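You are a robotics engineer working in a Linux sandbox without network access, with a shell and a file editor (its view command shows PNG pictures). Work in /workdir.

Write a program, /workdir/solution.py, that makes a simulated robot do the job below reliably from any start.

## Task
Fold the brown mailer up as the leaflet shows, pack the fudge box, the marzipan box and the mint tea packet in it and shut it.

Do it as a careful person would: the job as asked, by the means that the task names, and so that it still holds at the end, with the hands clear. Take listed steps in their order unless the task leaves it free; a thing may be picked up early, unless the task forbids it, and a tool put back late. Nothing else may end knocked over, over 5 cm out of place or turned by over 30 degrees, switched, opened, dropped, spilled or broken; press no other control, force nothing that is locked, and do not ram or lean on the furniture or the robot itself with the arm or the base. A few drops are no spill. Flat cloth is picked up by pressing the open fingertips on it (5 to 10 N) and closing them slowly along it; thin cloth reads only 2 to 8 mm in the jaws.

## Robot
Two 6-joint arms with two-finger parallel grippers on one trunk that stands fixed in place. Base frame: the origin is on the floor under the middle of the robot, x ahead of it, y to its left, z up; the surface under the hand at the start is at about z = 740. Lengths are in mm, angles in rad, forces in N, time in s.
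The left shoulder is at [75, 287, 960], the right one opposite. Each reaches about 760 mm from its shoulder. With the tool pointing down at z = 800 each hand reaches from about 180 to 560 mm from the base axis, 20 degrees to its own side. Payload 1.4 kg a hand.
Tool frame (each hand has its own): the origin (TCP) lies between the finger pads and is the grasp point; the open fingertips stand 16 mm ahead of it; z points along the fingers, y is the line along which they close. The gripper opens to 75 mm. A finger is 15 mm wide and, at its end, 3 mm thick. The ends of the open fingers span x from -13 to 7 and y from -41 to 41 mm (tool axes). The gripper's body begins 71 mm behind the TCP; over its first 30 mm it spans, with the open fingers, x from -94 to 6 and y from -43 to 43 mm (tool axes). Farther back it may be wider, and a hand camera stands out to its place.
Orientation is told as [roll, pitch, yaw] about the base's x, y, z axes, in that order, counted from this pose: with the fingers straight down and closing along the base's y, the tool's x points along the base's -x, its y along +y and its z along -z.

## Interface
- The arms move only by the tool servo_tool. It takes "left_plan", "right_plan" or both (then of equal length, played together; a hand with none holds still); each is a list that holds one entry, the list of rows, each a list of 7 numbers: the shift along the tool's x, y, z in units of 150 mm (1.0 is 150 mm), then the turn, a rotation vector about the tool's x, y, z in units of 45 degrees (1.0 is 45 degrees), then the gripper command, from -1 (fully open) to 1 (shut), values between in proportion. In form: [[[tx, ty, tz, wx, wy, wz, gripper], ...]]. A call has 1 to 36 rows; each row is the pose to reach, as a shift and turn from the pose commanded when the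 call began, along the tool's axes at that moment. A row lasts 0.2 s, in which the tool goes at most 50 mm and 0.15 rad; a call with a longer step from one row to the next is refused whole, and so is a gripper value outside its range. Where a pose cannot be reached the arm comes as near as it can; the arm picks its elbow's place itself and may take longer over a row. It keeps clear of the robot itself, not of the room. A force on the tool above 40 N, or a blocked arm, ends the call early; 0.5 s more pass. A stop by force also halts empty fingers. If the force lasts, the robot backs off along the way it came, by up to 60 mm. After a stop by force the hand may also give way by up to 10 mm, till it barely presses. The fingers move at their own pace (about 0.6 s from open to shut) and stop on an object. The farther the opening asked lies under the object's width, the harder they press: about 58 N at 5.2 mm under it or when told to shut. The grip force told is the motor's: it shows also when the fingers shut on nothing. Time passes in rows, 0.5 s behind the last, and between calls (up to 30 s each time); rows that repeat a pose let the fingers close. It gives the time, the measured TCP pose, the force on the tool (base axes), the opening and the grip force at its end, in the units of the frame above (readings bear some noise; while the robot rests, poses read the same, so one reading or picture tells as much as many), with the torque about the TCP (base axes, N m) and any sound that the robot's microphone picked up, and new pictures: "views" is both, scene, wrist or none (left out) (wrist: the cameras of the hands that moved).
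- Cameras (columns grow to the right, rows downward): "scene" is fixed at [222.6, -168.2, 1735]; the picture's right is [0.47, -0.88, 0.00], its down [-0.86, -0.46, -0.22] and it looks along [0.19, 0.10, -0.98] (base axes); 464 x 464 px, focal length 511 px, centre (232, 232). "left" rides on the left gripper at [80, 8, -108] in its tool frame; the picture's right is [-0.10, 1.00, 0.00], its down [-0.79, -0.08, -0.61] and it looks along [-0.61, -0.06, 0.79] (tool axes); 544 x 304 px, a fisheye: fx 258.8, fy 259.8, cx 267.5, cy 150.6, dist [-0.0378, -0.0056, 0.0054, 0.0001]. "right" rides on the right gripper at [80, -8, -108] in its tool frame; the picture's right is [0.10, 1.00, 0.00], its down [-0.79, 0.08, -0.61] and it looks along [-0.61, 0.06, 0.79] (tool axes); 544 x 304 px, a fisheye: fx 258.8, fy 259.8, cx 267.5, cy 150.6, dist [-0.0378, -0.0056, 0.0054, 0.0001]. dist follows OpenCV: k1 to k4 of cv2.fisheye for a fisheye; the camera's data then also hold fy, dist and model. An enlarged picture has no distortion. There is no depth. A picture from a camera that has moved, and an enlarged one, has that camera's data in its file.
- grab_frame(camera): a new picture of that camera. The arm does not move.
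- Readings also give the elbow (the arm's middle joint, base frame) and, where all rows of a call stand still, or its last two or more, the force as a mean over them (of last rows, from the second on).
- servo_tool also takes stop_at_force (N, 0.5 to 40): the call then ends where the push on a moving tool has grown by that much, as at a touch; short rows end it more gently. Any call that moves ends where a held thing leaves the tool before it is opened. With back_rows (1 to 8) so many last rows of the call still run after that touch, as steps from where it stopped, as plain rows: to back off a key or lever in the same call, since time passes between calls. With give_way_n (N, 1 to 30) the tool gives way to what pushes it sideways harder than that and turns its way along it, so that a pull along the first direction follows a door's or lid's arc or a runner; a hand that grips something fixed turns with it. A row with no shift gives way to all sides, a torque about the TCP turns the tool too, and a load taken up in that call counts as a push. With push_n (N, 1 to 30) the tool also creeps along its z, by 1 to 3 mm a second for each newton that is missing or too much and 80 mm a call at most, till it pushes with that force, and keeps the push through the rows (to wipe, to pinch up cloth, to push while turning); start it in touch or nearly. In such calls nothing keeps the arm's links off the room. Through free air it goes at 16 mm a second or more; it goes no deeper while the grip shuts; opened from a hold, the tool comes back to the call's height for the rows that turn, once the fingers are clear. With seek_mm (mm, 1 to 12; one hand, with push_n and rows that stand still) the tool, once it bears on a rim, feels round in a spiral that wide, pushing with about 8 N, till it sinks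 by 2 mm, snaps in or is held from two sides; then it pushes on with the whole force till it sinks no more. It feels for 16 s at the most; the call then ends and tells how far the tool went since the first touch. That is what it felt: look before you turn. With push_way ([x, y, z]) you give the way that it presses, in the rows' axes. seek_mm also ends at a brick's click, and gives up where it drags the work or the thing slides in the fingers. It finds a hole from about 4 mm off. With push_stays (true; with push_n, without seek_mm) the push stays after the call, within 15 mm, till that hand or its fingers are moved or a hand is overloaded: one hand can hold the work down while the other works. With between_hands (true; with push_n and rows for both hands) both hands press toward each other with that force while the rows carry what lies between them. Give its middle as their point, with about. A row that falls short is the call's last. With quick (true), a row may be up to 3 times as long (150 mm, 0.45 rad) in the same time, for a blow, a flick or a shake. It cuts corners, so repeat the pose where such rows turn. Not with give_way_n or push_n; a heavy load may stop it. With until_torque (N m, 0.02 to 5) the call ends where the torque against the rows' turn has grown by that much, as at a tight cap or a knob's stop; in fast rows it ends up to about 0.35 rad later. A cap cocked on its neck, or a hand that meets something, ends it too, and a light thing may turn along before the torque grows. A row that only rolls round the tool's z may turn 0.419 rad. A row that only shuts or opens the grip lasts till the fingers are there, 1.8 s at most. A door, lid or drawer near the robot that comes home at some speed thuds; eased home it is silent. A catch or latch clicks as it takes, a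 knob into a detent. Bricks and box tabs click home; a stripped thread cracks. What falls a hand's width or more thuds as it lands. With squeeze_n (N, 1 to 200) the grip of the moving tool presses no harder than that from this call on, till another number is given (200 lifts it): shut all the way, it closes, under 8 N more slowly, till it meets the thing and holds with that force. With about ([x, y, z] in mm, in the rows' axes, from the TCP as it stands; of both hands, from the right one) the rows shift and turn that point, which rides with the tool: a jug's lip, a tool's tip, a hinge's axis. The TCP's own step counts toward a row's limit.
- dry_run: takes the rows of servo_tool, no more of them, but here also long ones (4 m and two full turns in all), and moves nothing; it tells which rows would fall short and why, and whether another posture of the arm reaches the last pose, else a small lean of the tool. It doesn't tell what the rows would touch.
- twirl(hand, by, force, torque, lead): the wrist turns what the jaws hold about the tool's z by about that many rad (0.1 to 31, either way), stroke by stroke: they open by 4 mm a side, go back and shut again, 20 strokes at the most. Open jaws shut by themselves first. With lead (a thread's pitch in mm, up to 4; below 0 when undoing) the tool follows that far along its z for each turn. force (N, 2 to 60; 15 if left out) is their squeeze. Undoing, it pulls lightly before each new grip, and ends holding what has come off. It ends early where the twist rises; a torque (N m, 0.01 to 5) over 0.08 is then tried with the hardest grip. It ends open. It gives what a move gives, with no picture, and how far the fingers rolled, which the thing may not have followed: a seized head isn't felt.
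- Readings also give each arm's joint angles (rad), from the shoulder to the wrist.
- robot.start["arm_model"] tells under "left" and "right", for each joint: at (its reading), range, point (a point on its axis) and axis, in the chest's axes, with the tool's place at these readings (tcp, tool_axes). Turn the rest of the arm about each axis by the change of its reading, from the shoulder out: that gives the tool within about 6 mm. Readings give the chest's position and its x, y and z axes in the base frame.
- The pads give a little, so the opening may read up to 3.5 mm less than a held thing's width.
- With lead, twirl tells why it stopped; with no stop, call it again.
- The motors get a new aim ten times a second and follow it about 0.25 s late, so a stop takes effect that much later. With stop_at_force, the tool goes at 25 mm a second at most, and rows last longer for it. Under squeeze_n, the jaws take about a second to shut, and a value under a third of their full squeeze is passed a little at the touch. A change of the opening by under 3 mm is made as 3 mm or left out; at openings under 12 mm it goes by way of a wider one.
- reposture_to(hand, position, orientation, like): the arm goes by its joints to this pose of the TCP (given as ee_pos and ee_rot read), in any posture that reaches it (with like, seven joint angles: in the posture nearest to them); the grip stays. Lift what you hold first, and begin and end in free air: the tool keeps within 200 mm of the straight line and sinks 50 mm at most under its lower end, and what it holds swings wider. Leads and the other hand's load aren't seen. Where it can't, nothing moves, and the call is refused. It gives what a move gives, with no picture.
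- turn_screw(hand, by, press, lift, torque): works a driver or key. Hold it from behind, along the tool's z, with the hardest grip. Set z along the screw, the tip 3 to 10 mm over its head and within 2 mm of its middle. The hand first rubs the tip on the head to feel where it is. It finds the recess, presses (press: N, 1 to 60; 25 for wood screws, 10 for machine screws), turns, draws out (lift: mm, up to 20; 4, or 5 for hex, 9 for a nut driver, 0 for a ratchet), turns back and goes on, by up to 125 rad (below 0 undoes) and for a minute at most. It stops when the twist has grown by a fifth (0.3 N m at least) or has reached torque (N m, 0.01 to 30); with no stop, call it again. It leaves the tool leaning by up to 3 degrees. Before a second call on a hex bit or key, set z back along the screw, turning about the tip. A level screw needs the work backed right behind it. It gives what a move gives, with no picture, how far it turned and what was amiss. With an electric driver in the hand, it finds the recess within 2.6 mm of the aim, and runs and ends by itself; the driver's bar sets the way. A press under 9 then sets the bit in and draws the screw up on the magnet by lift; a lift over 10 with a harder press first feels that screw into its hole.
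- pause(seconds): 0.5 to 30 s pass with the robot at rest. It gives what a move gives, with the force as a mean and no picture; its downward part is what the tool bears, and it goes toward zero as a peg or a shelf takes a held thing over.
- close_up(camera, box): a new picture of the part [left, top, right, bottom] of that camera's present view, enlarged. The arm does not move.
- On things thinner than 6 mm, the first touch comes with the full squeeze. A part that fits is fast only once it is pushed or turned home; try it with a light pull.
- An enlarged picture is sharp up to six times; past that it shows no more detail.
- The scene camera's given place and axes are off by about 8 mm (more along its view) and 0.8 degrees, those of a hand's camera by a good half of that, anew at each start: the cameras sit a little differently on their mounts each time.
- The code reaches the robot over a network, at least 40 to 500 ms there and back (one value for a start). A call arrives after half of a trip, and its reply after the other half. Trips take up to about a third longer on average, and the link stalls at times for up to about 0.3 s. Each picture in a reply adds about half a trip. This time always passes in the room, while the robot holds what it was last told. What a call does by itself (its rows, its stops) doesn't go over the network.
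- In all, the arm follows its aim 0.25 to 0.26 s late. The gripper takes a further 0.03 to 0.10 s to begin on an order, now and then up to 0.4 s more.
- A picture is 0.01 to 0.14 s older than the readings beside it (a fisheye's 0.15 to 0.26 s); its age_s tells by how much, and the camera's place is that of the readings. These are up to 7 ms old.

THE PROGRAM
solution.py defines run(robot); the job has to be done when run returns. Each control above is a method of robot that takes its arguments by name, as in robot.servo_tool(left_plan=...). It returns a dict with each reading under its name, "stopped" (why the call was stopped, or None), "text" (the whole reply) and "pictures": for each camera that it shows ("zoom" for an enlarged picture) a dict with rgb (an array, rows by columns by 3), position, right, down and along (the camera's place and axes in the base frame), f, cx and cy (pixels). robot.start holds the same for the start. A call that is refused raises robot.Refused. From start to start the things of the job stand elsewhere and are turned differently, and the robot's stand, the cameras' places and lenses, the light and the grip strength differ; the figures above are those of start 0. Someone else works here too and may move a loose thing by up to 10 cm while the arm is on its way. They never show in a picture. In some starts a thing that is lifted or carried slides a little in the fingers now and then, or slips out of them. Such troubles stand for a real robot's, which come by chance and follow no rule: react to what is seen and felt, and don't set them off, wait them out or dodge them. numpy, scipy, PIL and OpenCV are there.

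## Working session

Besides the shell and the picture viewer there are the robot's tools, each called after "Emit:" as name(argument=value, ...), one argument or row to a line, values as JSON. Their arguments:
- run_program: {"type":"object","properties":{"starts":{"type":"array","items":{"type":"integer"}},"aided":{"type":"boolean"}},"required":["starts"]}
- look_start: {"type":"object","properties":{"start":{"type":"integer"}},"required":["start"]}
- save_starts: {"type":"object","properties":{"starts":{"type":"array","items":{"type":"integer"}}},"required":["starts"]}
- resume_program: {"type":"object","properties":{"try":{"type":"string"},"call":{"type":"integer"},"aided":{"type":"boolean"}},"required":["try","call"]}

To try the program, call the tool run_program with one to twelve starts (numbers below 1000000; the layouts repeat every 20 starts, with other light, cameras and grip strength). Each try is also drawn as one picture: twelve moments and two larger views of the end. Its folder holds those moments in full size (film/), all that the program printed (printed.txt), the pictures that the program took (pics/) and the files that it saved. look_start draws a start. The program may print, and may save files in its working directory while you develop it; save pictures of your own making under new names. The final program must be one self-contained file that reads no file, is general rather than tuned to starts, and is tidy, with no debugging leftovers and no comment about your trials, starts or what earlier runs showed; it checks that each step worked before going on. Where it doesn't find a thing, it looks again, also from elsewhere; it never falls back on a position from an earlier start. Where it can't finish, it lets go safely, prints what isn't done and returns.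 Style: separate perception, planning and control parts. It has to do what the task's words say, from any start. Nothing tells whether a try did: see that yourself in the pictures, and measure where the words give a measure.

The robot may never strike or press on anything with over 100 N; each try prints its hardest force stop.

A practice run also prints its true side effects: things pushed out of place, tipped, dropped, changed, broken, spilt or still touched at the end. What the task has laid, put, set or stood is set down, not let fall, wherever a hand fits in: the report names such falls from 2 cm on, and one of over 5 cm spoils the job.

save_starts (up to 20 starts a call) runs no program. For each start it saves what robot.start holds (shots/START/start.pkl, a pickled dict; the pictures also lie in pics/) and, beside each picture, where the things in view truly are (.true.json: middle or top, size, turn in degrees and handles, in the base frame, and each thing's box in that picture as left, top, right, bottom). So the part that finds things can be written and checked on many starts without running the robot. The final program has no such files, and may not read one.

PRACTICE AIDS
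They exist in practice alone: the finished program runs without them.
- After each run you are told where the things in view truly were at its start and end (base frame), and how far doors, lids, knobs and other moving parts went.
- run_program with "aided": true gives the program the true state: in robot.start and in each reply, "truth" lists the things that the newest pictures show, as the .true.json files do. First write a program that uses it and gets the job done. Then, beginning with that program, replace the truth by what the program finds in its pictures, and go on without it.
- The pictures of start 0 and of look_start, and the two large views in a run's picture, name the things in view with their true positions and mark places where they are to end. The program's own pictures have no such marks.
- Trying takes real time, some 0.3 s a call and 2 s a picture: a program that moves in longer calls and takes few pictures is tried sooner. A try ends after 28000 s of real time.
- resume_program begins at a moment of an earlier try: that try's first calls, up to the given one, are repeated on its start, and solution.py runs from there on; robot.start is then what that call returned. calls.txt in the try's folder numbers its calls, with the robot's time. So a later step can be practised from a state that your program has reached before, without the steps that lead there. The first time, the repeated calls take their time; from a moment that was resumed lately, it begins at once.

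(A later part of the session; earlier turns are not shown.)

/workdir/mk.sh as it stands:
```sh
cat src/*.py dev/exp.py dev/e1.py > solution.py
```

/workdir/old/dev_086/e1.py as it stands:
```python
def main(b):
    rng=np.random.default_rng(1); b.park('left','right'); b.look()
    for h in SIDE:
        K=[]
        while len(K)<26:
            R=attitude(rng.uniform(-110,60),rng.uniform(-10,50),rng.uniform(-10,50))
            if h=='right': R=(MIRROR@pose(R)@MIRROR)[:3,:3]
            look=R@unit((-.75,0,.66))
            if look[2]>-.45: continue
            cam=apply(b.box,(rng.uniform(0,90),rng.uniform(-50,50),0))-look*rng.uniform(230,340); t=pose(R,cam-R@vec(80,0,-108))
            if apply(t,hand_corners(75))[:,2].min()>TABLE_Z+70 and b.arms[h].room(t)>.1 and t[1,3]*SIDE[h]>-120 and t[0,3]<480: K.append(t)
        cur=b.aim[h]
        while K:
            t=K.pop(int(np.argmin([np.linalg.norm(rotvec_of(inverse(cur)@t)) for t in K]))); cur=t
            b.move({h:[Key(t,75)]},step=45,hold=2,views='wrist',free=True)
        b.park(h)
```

```bash
cd /workdir && cp dev/e_std.py dev/e1.py && sh mk.sh && wc -l src/*.py solution.py && cat dev/e_std.py && cat sm
```

```text
    97 src/a_geometry.py
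    72 src/b_mailer.py
    94 src/c_arm.py
   301 src/d_vision.py
   292 src/e_sight.py
   420 src/f_plan.py
   106 src/g_control.py
   205 src/h_job.py
   586 src/i_steps.py
  2309 solution.py
  4482 total
FIX=False; WATCH=()
def fine(j,stage,least=3):
    go=j.go_both
    def g(plans,**k):
        h=max(plans,key=lambda h:len(plans[h])); keys=plans[h]
        if j.stage in stage and len(keys)>=least and not k.get('free'):
            for q in keys: go({**plans,h:[q]},**{**k,'hold':k.get('hold',1) if q is keys[-1] else 0}); log('    want',apply(q.t,TIP).round())
            return
        return go(plans,**k)
    j.go_both=g
def main(j,first): steps(j,first)
#!/bin/bash
# compact summary: per stage number of surveys and the last result; all !! lines
for d in $(ls -d /workdir/runs/${1:-$(ls /workdir/runs | tail -1 | cut -c1-3)}*); do /workdir/lg ${d##*/} 130 s | python3 -c "
import sys,re
o=[]
for l in sys.stdin:
    l=l.rstrip()
    if l.startswith('=='): o.append('\n['+l.split()[1]+']')
    elif l.startswith('S@'):
        w=l.split(); o.append(w[0][1:]+('' if w[1]=='n2' else w[1])+('' if float(w[2][2:])>.85 else w[2])+' '+' '.join(x.split('~')[0] for x in w[3:] if '=' in x or ':' in x))
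    elif l.startswith(('fetch','CAL',' ','resume','<')): continue
    elif l.startswith('END'): o.append('\n'+l[:40])
    elif l.startswith('!!'): o.append('\n  '+re.sub(r'stopped in|the force on the tool passed its|\(the read.*','',l)[:110]+'\n  ')
    else: o.append(l[:60])
t=' '.join(o); t=re.sub(r'\n(\[\d+\])',r' \1',t); print(re.sub(' +',' ',t))
"; done
```

```bash
cd /workdir && cat src/i_steps.py
```

```text
# ---------------------------------------------------------------- control: the job's steps

ROLLED = {"back ear": 90, "front ear": 90, "outer": 90, "top": 84, "inner": 96}


def each(crease, *angles, **others):
    """Outcomes that differ in one crease's angle."""
    return [{crease: angle, **others} for angle in angles]


class Job(Bench):
    """The steps of the job. Each is attempted, checked by sight and attempted again if need be."""

    def __init__(self, robot):
        super().__init__(robot)
        self.packed = {}

    def attempt(self, what, action):
        try:
            action()
        except Hindered as trouble:
            print(f"{what}: {trouble}")
            self.get_clear(*SIDE)

    def achieve(self, what, done, action, outcomes=lambda: [{}], measure=(), tries=5):
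        for _ in range(tries):
            if done():
                return
            self.attempt(what, self.square_up if self.has_strayed() else action)
            self.survey(outcomes(), measure)
        if not done():
            raise Unfinished(what)

    def lies_at(self, goal, slack=15.0):
        off = inverse(goal) @ self.frame
        return np.hypot(*off[:2, 3]) < slack and abs(yaw_of(off)) < slack / 3

    def toward(self, hand, x=None, y=None):
        """The motion, in a hand's planning axes, that brings the mailer square to a place."""
        here = self.frame[:3, 3]
        motion = inverse(self.frame) @ on_table(here[0] if x is None else x, here[1] if y is None else y, 0)
        return motion if hand == "left" else MIRROR @ motion @ MIRROR

    def shifted(self, hand, motion):
        motion = motion if hand == "left" else MIRROR @ motion @ MIRROR
        self.frame = self.frame @ motion
        self.home = None if self.home is None else self.frame
        self.sight.adopt(self.sight.belief.assuming(box=self.sight.belief.box @ motion, slide=4))

    def has_front(self):
        return self.angles["front"] > 60

    def has_strayed(self):
        return self.home is not None and not self.lies_at(self.home, 36) and max(self.angles["lid"], self.angles["base"]) < 15

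    def square_up(self):
        if not self.has_front():
            return self.slide_blank(self.home)
        self.shift_tray(np.clip(self.frame[1, 3], *WORK_Y) if self.locked else self.home[1, 3])

    def shift_tray(self, y):
        hand = self.near_hand()
        self.hold_front_wall(hand, self.angles["front"], 3, y)
        self.let_go(hand)

    # -- room to work

    def make_room(self):
        self.find_items(ITEMS)
        self.sight.ground.add([footprint(*item) for item in self.sight.items.items()])
        goal = work_place(self.frame, self.sight.items, self.sight.ground)
        for name in ITEMS:
            self.put_aside(name, goal)
        self.achieve("sliding the blank square", lambda: self.lies_at(goal), lambda: self.slide_blank(goal))
        self.home = goal

    def slide_blank(self, goal):
        press, plans = 8, {}
        self.go_both({hand: [slide_key(120), slide_key(10)] for hand in SIDE}, free=True)
        for hand in SIDE:
            self.bear_down(hand, slide_key(0, press))
            plans[hand] = drag_keys(*(frame @ slide_key(3).on_side(hand).t for frame in (self.frame, goal)), press)
        self.move(plans, step=10, push_n=press)
        self.shifted("left", inverse(self.frame) @ goal)
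        self.go_both({hand: [slide_key(8), slide_key(70)] for hand in SIDE}, free=True)

    # -- ears, back wall and front wall

    def fold_back_ear(self, hand):
        ear = f"{hand} back ear"
        self.achieve(f"folding the {ear}", lambda: self.angles[ear] > 76, lambda: self.work_back_ear(hand),
                     lambda: each(ear, 0, 12, 25, 45, 65, 85), [ear], tries=7)

    def pin(self, hand, place):
        self.approach(hand, press_key(place, 120).off(v=30), press_key(place, 60))
        self.go(hand, press_key(place, 10), press_key(place, 3, 3), step=12)
        self.bear_down(hand, press_key(place, 0, 22))

    def unpin(self, hand, place):
        self.go(hand, press_key(place, 5), press_key(place, 50).off(v=10), free=True)

    def work_back_ear(self, hand):
        angle = self.angles[f"{hand} back ear"]
        self.pin(OTHER[hand], (75, 60))
        if angle < 11:
            self.lift_back_ear(hand)
        else:
            self.sweep_back_ear(hand, angle)
        self.unpin(OTHER[hand], (75, 60))

    def lift_back_ear(self, hand):
        keys = ear_lift()
        start = keys[0]

        def beside(v, z, force):
            return Key(start.off(v=v, z=z).t, start.width, force, start.at)

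        def contact():
            return apply(self.tool(hand) @ inverse(start.t), start.at) - start.at

        self.approach(hand, start.off(v=30, z=120), start.off(v=10, z=50))
        self.go(hand, start.off(v=10, z=10), step=20)
        self.go(hand, beside(10, -1, -4 * UP), step=5)
        table = contact()[2] + 0.12 * (self.control.force(hand)[2] - 3)
        self.go(hand, beside(3, table, -5 * UP), beside(0, table, (0, -11, -7)), step=6)
        keys = [key.moved(shift(0, contact()[1], table)) for key in keys]
        self.go(hand, *keys, step=10, hold=10)
        self.go(hand, keys[-3].off(v=8), keys[-3].off(v=35, z=10), keys[-3].off(v=45, z=70), step=15, free=True)

    def sweep_back_ear(self, hand, angle):
        keys = ear_sweep(angle, 148)
        self.approach(hand, keys[0].off(v=40, z=120), keys[0].off(v=22, z=45))
        self.go(hand, keys[0].off(v=20), keys[0], step=8)
        self.go(hand, *keys[1:], step=10, hold=25)
        self.go(hand, keys[-3], keys[-4].off(v=18), keys[-4].off(v=45, z=70), free=True)

    def fold_back_wall(self, lowest=33):
        """Raises the back wall so far that the lid's weight does not tip the mailer."""
        def done():
            return self.angles["back"] > lowest and (self.angles["base"] < 12 or not self.has_front())

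        def outcomes():
            return each("back", 0, 20, 32, 45, base=0) + [{"back": angle, "base": angle} for angle in (15, 28, 42)]

        self.achieve("raising the back wall", done, self.raise_back_wall, outcomes, ["back"])

    def take_back_ear(self, hand, u, spin):
        self.grasp(hand, ear_grip(named(hand, self.angles), u, spin), back=50)
        return carried(self.tool(hand), BACK_EAR, named(hand, self.angles))

    def raise_back_wall(self):
        """One hand holds the base down while the other turns the wall up by its ear, as far as the wrist allows."""
        holder, wall = self.near_hand(), self.angles["back"]
        hand, spin = OTHER[holder], min(wall + np.interp(abs(self.frame[1, 3]), (60, 120), (12, 7)), 42)
        if self.has_front():
            self.hold_front_wall(holder, self.angles["front"], 22)
        else:
            self.pin(holder, (0, 42))
        self.sight.adopt(self.sight.belief.assuming({"base": 0}, 1))
        grip, top = self.take_back_ear(hand, 84, spin), spin + 42
        self.go(hand, *(raising_key(grip, angle) for angle in np.linspace(wall + 12, top, 5)), step=6, hold=25)
        self.check_hold(hand)
        self.go(hand, *(back_wall_key(grip, sprung_back(top) + more, 2, 0) for more in (15, 2)), step=8)
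        self.let_go(hand)
        if self.has_front():
            self.let_go(holder)
        else:
            self.unpin(holder, (0, 42))

    def fold_front_wall(self):
        def outcomes():
            back, ears = self.angles["back"], {f"{side} front ear": -3 for side in SIDE}
            return (each("front", 0, 30, 55, 70, 83, base=0, back=back - 3, **ears) + each("front", 0, 20, 83, base=back)
                    + [{"front": 83, "base": 18, "back": 18}])

        self.achieve("folding the front wall", lambda: self.angles["front"] > 78, self.work_front_wall, outcomes,
                     ["front", "base"], tries=7)

    def work_front_wall(self):
        hand, tilt, wall, back = self.near_hand(), self.angles["base"], self.angles["front"], self.angles["back"]
        if tilt + wall < 30:
            self.approach(hand, lid_down_key(back, 30).off(u=-20, z=60), lid_down_key(back, 25))
            self.go(hand, *(lid_down_key(angle) for angle in np.linspace(back, 6, 4)), step=10)
            self.go(hand, lid_down_key(6).off(z=130), free=True)
            return
        self.grasp(hand, tipped_front_grip(tilt, wall), back=44)
        self.shifted(hand, self.toward(hand, OVERFOLD_X))
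        raising = [(tilt, 40, 0.3), (0.6 * tilt, 62, 0.45), (3 + 0.1 * tilt, 86, 0.55), (2, 100, 0.6)]
        self.go(hand, *(front_wall_key(*row) for row in raising if row[1] > wall), step=15)
        self.check_hold(hand)
        self.go(hand, front_wall_key(2, 118, 0.7), front_wall_key(0, 130, 0.75), front_wall_key(0, 144, 0.85), hold=28)
        self.check_hold(hand)
        self.go(hand, front_wall_key(1, 120, 0.5))
        self.shifted(hand, self.toward(hand, WORK_X))
        self.go(hand, front_wall_key(2, 105, 0.3), front_wall_key(1, 86, 0))
        self.let_go(hand)

    def hold_front_wall(self, hand, wall, press, y=None):
        """Grips the front wall, sets the mailer square and bears down on it."""
        self.grasp(hand, front_grip(self.angles["base"], self.angles["front"], 36, 31, 28, 28))
        t = carried(self.tool(hand), "front", self.angles)({"front": wall})
        self.shifted(hand, self.toward(hand, WORK_X, y))
        self.sight.adopt(self.sight.belief.assuming({"base": 0}))
        self.go(hand, Key(t, 0).off(z=3), step=15)
        self.bear_down(hand, Key(t, 0, -press * UP, (-BASE_U, 31, 0)))
        self.check_hold(hand)

    def fold_front_ear(self, hand):
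        ear = f"{hand} front ear"
        self.achieve(f"folding the {ear}", lambda: self.angles[ear] > 76, lambda: self.sweep_front_ear(hand),
                     lambda: each(ear, 0, 30, 55, 70, 85), [ear])

    def sweep_front_ear(self, hand):
        keys = front_ear_sweep(self.angles[f"{hand} front ear"], 136)
        self.hold_front_wall(OTHER[hand], 85, 22)
        self.approach(hand, keys[0].off(back=130, width=OPEN), keys[0].off(back=70, width=OPEN))
        self.go(hand, keys[0].off(back=60, width=OPEN), keys[0].off(back=60), keys[0], step=20)
        self.go(hand, *keys[1:], step=12, hold=25)
        self.check_hold(OTHER[hand])
        clear = front_ear_sweep(60, 146)[0]
        self.go(hand, keys[-2], front_ear_sweep(100, 146)[0], clear, clear.off(v=30, z=70), step=15, free=True)
        self.let_go(OTHER[hand])

    # -- side walls

    def is_rolled(self, side):
        return self.angles[f"{side} outer"] > 80 and self.angles[f"{side} top"] + self.angles[f"{side} inner"] > 165

    def side_outcomes(self, side):
        rolled = {"back": 90, "front": 89, **{f"left {part}": angle for part, angle in ROLLED.items()}}
        sprung = [{"left outer": outer, "left top": top, "left inner": inner}
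                  for outer, top, inner in ((0, 0, 0), (20, 5, 5), (45, 10, 5), (45, 45, 25), (48, 50, 50))]
        return [named(side, outcome) for outcome in [rolled] + sprung]

    def roll_side(self, side):
        clicks = self.control.clicks
        self.achieve(f"rolling the {side} wall", lambda: self.is_rolled(side), lambda: self.roll(side),
                     lambda: self.side_outcomes(side), [f"{side} outer"], tries=6)
        self.lock({f"{side} {part}": angle for part, angle in ROLLED.items()})
        if self.is_rolled(OTHER[side]):
            self.lock({"base": 0, "front": 89.5, "back": 90})
        for _ in range(2):
            if self.control.clicks < clicks + 2:
                self.attempt(f"pressing the {side} wall home", lambda: (self.clamp(side), self.press_home(side)))
                self.survey()

    def hold_back_wall(self, hand):
        """Grips a back ear and holds the back wall upright; returns the holder, and the key that eases the wall back."""
        wall = self.angles["back"]
        grip, limit = self.take_back_ear(hand, 94, min(wall - self.angles["base"], 44)), min(wall, 44) + 40

        def key(angle, press, pull, limit=limit):
            return back_wall_key(grip, angle, press, pull, limit).moved(shift(3 * UP))

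        rows = [(wall + 3, 5, 1), (60, 10, 3), (72, 13, 5), (limit, 15, 6)]
        self.go(hand, *(key(*row) for row in rows if row[0] > wall), step=6)
        self.check_hold(hand)
        self.go(hand, key(90, 20, 8), step=5, hold=8, squeeze_n=26, push_n=20)
        self.go(hand, key(90, 20, 8), hold=3, squeeze_n=200)
        self.check_hold(hand)
        return Holder(key(87, 0, 0, limit - 4).t, (BASE_U, 85, 0), 20, 0.75), key(72, 3, 0, limit - 15)

    def clamp(self, hand):
        """Grips a rolled wall."""
        key = clamp_key(width=40)
        self.approach(hand, key.off(z=140), key.off(z=70))
        self.go(hand, key, step=15)
        self.go(hand, key.off(width=0), hold=4, squeeze_n=200)
        self.check_hold(hand)

    def squeeze_wall(self, hand):
        """Shuts the jaws till the inner wall lies against the outer one; lifts a little if its tabs catch on the base."""
        for lift in (0, 4, 8, 4):
            keys = [key.moved(shift(lift * UP)) for key in (clamp_key(20, push=5), clamp_key(push=3))]
            self.go(hand, *keys, hold=6, squeeze_n=200)
            if self.control.width(hand) < ROLLED_WIDTH:
                return
        raise Hindered("the inner wall does not come upright")

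    def press_home(self, hand):
        """With the jaws lightly round a rolled wall, the palm presses on it till its two tabs click."""
        clicks = self.control.clicks
        self.go(hand, clamp_key(), hold=3, squeeze_n=12)
        if self.control.grip(hand) > 22:
            self.go(hand, clamp_key(14), clamp_key(), hold=5, squeeze_n=200)
            self.go(hand, clamp_key(), hold=3, squeeze_n=12)
        beyond = 0
        for depth in range(1, 19):
            self.go(hand, clamp_key(press=min(3 * depth, 24)).moved(shift(-depth * UP)))
            beyond += self.control.clicks > clicks + 1
            if beyond > 3 or np.linalg.norm(self.control.force(hand)) > 33:
                break
        self.go(hand, clamp_key(), hold=3, squeeze_n=200)
        self.let_go(hand, 30, 90)

    def roll(self, hand):
        holder, sweep, clicks = OTHER[hand], roll_sweep(), self.control.clicks
        self.fold_back_wall(29)
        if self.is_rolled(holder):
            self.clamp(holder)
            holding, easing = Holder(self.tool(holder), (10, 85, 0), 18, 0), None
        else:
            holding, easing = self.hold_back_wall(holder)
        try:
            self.go(hand, sweep[0].off(v=45, z=100), sweep[0].off(v=33), step=40, free=True)
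            self.go(holder, holding.key(tilt=9))
            self.go(hand, sweep[0], step=12)
            self.go(holder, holding.key(push=4, prop=0.9))
            self.check_hold(holder)
            self.go(hand, *sweep[1:], step=12)
            self.check_hold(holder)
            self.go(hand, *roll_over(), step=10)
            self.squeeze_wall(hand)
            self.press_home(hand)
        except Hindered as trouble:
            print(f"rolling the {hand} wall: {trouble}")
            self.get_clear(hand)
        if easing and self.control.clicks == clicks:
            self.go(holder, easing, step=8)
        self.let_go(holder, 30, 90)

    # -- the items

    def find_items(self, names):
        """Looks about for items that have not been seen."""
        for lookout in ITEM_LOOKOUTS:
            missing = [name for name in names if name not in self.sight.items]
            if missing:
                self.sight.spot_items(self.shots_from(lookout), missing)
        if not self.resting:
            self.rest(*SIDE)
        for name in set(names) - set(self.sight.items):
            raise Unfinished(f"the {name} was not found")

    def place_of(self, name):
        self.find_items([name])
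        return self.sight.items[name]

    def fetch(self, name, hand, carriage):
        """Takes an item after a close look at it and brings it along its route."""
        seen, expected = self.sight.items, carriage.route[0]
        if OTHER[hand] not in self.resting:
            self.rest(OTHER[hand])
        del seen[name]
        above = Key(expected @ carriage.grip, OPEN)
        self.move({hand: [above.off(z=170), above.off(z=60, back=25)]}, step=45, hold=2, free=True, views="wrist")
        if not self.sight.spot_items(self.shots([hand]), [name]) or distance(seen[name], expected) > 20:
            raise Hindered("it is not where it was")
        place = seen.pop(name)
        place = place @ turn(UP, 180 * (abs(yaw_of(inverse(expected) @ place)) > 90))
        key = Key(place @ carriage.grip, min(OPEN, ITEMS[name][1] + 26))
        self.move({hand: [key.off(z=45)]})
        if not self.lower(hand, key.off(z=2)):
            seen[name] = place
            raise Hindered("the fingers do not get down beside it")
        self.move({hand: [key.off(z=2, width=0)]}, hold=5, squeeze_n=10)
        route = [Key(t @ carriage.grip, 0) for t in carriage.route[2:]]
        if not (self.carry(name, hand, [key.off(z=CARRY_Z, width=0)], step=15) and self.carry(name, hand, route)):
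            self.put_down(name, hand)
            raise Hindered("it was held up on its way")

    def check_item(self, name, hand):
        if abs(self.control.width(hand) - ITEMS[name][1]) > 6:
            raise Hindered("it is not in the hand")

    def carry(self, name, hand, keys, **options):
        """Leads a held item through keys; tells whether it got to the end."""
        arrived = self.control.move({hand: keys}, through_slips=False, **options)
        self.check_item(name, hand)
        return arrived

    def lower(self, hand, *keys):
        """Goes down gently till a touch; tells whether the hand got about as low as the last key."""
        self.control.move({hand: keys}, step=10, through_slips=False, stop_at_force=18)
        return self.control.tool(hand)[2, 3] < keys[-1].t[2, 3] + 6

    def put_down(self, name, hand):
        """Sets a held item on the table below it and lets go."""
        here = Key(self.control.tool(hand), 0)
        self.lower(hand, here.off(z=TABLE_Z + 5 - apply(here.t, TIP)[2]))
        self.check_item(name, hand)
        opened = Key(self.control.tool(hand), ITEMS[name][1] + 16)
        self.move({hand: [opened, opened, opened.off(z=90, width=OPEN)]}, free=True)

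    def best_move(self, name, box, areas, obstacles):
        """The hand and the carriage that bring an item to the handiest free place; None if there is no such place."""
        place = self.place_of(name)
        hand, spots = hand_beside(box, place), free_spots(name, self.sight.items, self.sight.ground, box, areas)
        carriages = [best_carriage(self.control.arms[hand], place, spot, obstacles, FETCHING_PITCHES)
                     for spot in spots[:3] + spots[3::8]]
        return (hand, max(carriages, key=lambda way: way.feasible or way.merit)) if spots else None

    def set_down(self, name, hand, carriage):
        self.fetch(name, hand, carriage)
        self.put_down(name, hand)
        self.sight.items[name] = shift(-CARRY_Z * UP) @ carriage.route[-1]

    def put_aside(self, name, goal):
        """Moves an item that is in the way, or that the upright lid would screen."""
        def move():
            place, areas = self.place_of(name), work_areas(self.frame, goal)
            screened = place[0, 3] > WORK_X and not packing_carriage(self.control.arms, place, on_table(WORK_X, goal[1, 3], 0))[1].feasible
            return (screened or in_the_way(name, place, areas)) and self.best_move(name, goal, areas, np.zeros((0, 3)))

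        self.achieve(f"putting the {name} aside", lambda: not move(), lambda: self.set_down(name, *move()))

    def pack(self, name):
        """Packs an item; if the hand has no room for that, first moves the item or the tray."""
        arms, place = self.control.arms, self.place_of(name)
        hand, carriage = packing_carriage(arms, place, self.frame)
        if not carriage.feasible:
            move, y = self.best_move(name, self.frame, [], apply(self.frame, TRAY_RIM)), handier_y(arms, place, self.frame)
            if y is not None and not (move and move[1].feasible):
                return self.shift_tray(y)
            if move and move[1].merit > carriage.merit:
                return self.set_down(name, *move)
        self.fetch(name, hand, carriage)
        self.lay_in(name, hand, carriage.grip)

    def lay_in(self, name, hand, grip):
        """Lifts a held item over the side wall and lays it in a free slot; if it is held up, takes it out again."""
        side, (v, floor) = SIDE[hand], free_slot(name, self.packed.values())
        roll = 8 * np.sign(v) * (abs(v) > 20)

        def over(u, v, z, roll=0):
            return Key(self.frame @ shift(u, v, CARD + z) @ turn(X, roll) @ grip, 0)

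        way_in = [over(GATE_U, side * 160, CARRY_Z), over(-22, side * 155, 76), over(-15, v, 76), over(0, v, 68)]
        end = over(2, v, floor + 3 + abs(roll) * 0.35, roll)
        arrived = self.carry(name, hand, way_in) and self.lower(hand, over(2, v, 35, roll), end)
        self.check_item(name, hand)
        if not arrived:
            here = Key(self.control.tool(hand), 0)
            way_out = [over(-22, side * 160, 84), over(GATE_U, side * GATE_V, 84), over(GATE_U, side * GATE_V, CARRY_Z)]
            self.carry(name, hand, [here.off(z=way_out[0].t[2, 3] - here.t[2, 3])] + way_out)
            self.put_down(name, hand)
            raise Hindered("it does not go in")
        end = end.off(width=ITEMS[name][1] + 6)
        self.move({hand: [end]}, hold=2)
        self.move({hand: [end.off(back=50), end.off(back=110)]}, free=True)

    def is_packed(self, name):
        """Looks into the tray for an item that is not known to lie elsewhere."""
        if name not in self.packed and name not in self.sight.items:
            hand = self.near_hand()
            self.go(hand, TRAY_LOOKOUT, step=45, hold=2, free=True, views="wrist")
            span = self.sight.span_in_tray(name, self.shots([hand])[0])
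            self.packed.update({name: span} if span else {})
            self.rest(hand)
        return name in self.packed

    def pack_items(self):
        for name in sorted(SLOTS, key=lambda item: not packing_carriage(self.control.arms, self.place_of(item), self.frame)[1].feasible):
            self.achieve(f"packing the {name}", lambda: self.is_packed(name), lambda: self.pack(name), tries=7)

    # -- flap, wings and lid

    def fold_flap(self):
        self.achieve("folding the tuck flap", lambda: self.angles["flap"] > 45, self.bend_flap,
                     lambda: [{"lid": 0, "flap": flap} for flap in (0, 30, 55)], ["flap", "lid"])

    def bend_flap(self):
        hand, holder = "left", "right"
        self.hold_front_wall(holder, self.angles["front"], 18, 30)
        self.grasp(hand, flap_grip(self.angles["lid"], self.angles["flap"], 40), back=50)
        self.go(hand, flap_grip(-8, 30, 0, 0.3, 4), flap_grip(-18, 70, 0, 0.4, 6), flap_grip(-30, 100, 0, 0.5, 7), hold=25)
        self.go(hand, flap_grip(-10, 75, 0, 0.2, 1), flap_grip(12, 54, 0, 0, -2))
        self.let_go(hand)
        self.let_go(holder)

    def fold_wing(self, hand):
        wing = f"{hand} wing"
        self.achieve(f"folding the {wing}", lambda: self.angles[wing] > 93, lambda: self.sweep_wing(hand),
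                     lambda: each(wing, 0, 35, 60, 80, 100), [wing])

    def sweep_wing(self, hand):
        self.hold_front_wall(OTHER[hand], self.angles["front"], 18, 30 * SIDE[hand])
        keys = wing_sweep(self.angles["lid"], self.angles[f"{hand} wing"])
        self.go(hand, keys[0].off(v=60, z=130), keys[0].off(v=40), keys[0], free=True)
        self.go(hand, *keys[1:], step=12, hold=25)
        opened = wing_key(self.angles["lid"], 100, 56)
        self.go(hand, keys[-3], opened, opened.off(v=50, z=10), free=True)
        self.let_go(OTHER[hand])

    def is_shut(self):
        """Looks from low beside the mailer, where even a slightly raised lid stands out."""
        if self.angles["lid"] > 76:
            self.go("left", LID_LOOKOUT, step=40, hold=2, free=True, views="wrist")
            self.sight.refine(self.shots(["left"]), self.sight.belief.knowing({"flap": 89}).assuming({"lid": 91}, 4, slide=2))
            self.rest("left")
        return self.angles["lid"] > 86.5

    def shut_lid(self):
        def outcomes():
            return [{"lid": lid, "flap": flap} for lid, flap in ((0, 55), (15, 58), (30, 60), (45, 62), (55, 48), (70, 100), (90, 88))]

        self.achieve("shutting the lid", self.is_shut, self.tuck, outcomes, ["lid"], tries=6)

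    def tuck(self):
        hand, lid = "left", self.angles["lid"]
        try:
            if lid < 64:
                self.draw_lid_down(hand, lid)
                self.tuck_flap(hand, "right", lid)
            else:
                self.approach(hand, lid_key(lid, 0).off(z=90), lid_key(lid, 0).off(z=40))
            self.go(hand, lid_key(82, 9, 0), lid_key(90, 10), step=5)
            self.go(hand, lid_key(90, 20), step=5, hold=25)
            self.go(hand, lid_key(88, 0), step=6)
        finally:
            here = Key(self.tool(hand), OPEN)
            self.go(hand, here, here, here.off(z=20), here.off(z=225 - here.t[2, 3]), step=20, free=True)

    def draw_lid_down(self, hand, rest):
        above = tuck_key(rest, self.angles["flap"], leverage(rest), gap=16)
        self.approach(hand, above.off(z=60), above)
        lid, flap = self.angles["lid"], self.angles["flap"]
        rows = [(lid, flap + 5)] + [row for row in ((14, flap + 12), (30, flap + 16), (45, flap + 22)) if row[0] > lid + 2]
        self.go(hand, *(tuck_key(*row, leverage(rest)) for row in rows), step=10, hold=2, views="wrist")

    def pinched(self, hand):
        """The angles of lid and flap between the fingers: as the hand's camera sees them, else as the fingertips lie."""
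        lid, flap = pinched_angles(self.tool(hand), self.control.width(hand))
        shots, belief = self.shots([hand]), self.sight.belief
        fit = max((belief.assuming({"lid": lid + ahead}, 4, slide=2).assuming({"flap": flap - 2.5 * ahead}).fitted(shots)
                   for ahead in (0, 6, 12)), key=lambda fit: fit.score)
        return (fit.angles["lid"], fit.angles["flap"]) if fit.share > 0.6 and fit.doubt("flap") < 4 else (lid, flap)

    def tuck_flap(self, hand, stop, rest):
        """Pinches the flap in till it clears the front wall and lowers the lid, while the other hand backs the mailer."""
        def pinch(*rows):
            self.go_both({hand: [pinch_key(*row, leverage(rest)) for row in rows],
                          stop: [backstop_key(0, max(push - 2, 1)) for *_, push in rows]}, step=5, hold=2, views="wrist")
            return self.pinched(hand)

        lid, flap = self.pinched(hand)
        self.go(stop, backstop_key(40).off(v=120, z=120), backstop_key(25).off(z=60), backstop_key(10), free=True)
        self.go(stop, backstop_key(2), step=6)
        for high, bend, push in pinch_rows(rest, flap):
            lid, flap = pinch((high, bend, push))
            if flap > TUCKING_FLAP or lid > 72:
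                break
        if flap < TUCKING_FLAP - 4 or lid < high - 7:
            raise Hindered("the corner does not sit between the fingers")
        lid, flap = pinch((56, bend, push), (64, bend, push))
        if lid < 58 or flap < TUCKING_FLAP - 7:
            raise Hindered("the flap does not go in behind the front wall")
        keys = [pinch_key(71, bend - 6, push - 3, leverage(rest)), lid_key(73, 6, 20, 56, 2), lid_key(75, 6, 10, 66), lid_key(78, 7, 4)]
        self.go_both({hand: keys, stop: [backstop_key(0, max(push - 5, 1)), backstop_key(0, 1)]}, step=6)
        self.go(stop, backstop_key(15), backstop_key(25).off(z=70))
        self.rest(stop)

    def withdraw(self, refusal):
        try:
            self.get_clear(*SIDE)
            self.rest(*SIDE)
        except (Hindered, refusal) as trouble:
            print(f"The hands could not be drawn back: {trouble}")

    def steps(self):
        return [("find the blank", self.calibrate), ("make room", self.make_room),
                ("fold the left back ear", lambda: self.fold_back_ear("left")),
                ("fold the right back ear", lambda: self.fold_back_ear("right")),
                ("raise the back wall", self.fold_back_wall), ("raise the front wall", self.fold_front_wall),
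                ("fold the left front ear", lambda: self.fold_front_ear("left")),
                ("fold the right front ear", lambda: self.fold_front_ear("right")),
                ("roll the first side wall", lambda: self.roll_side(self.near_hand())),
                ("roll the second side wall", lambda: self.roll_side("right" if self.is_rolled("left") else "left")),
                ("pack the items", self.pack_items), ("fold the tuck flap", self.fold_flap),
                ("fold the right wing", lambda: self.fold_wing("right")),
                ("fold the left wing", lambda: self.fold_wing("left")), ("shut the lid", self.shut_lid)]


def run(robot):
    job = Job(robot)
    steps = job.steps()
    for index, (_, step) in enumerate(steps):
        try:
            step()
        except (Unfinished, Hindered, robot.Refused) as trouble:
            print(f"Giving up ({trouble}). Not done: " + ", ".join(what for what, _ in steps[index:]))
            job.withdraw(robot.Refused)
            return
    print("The mailer is folded, packed and shut.")
```

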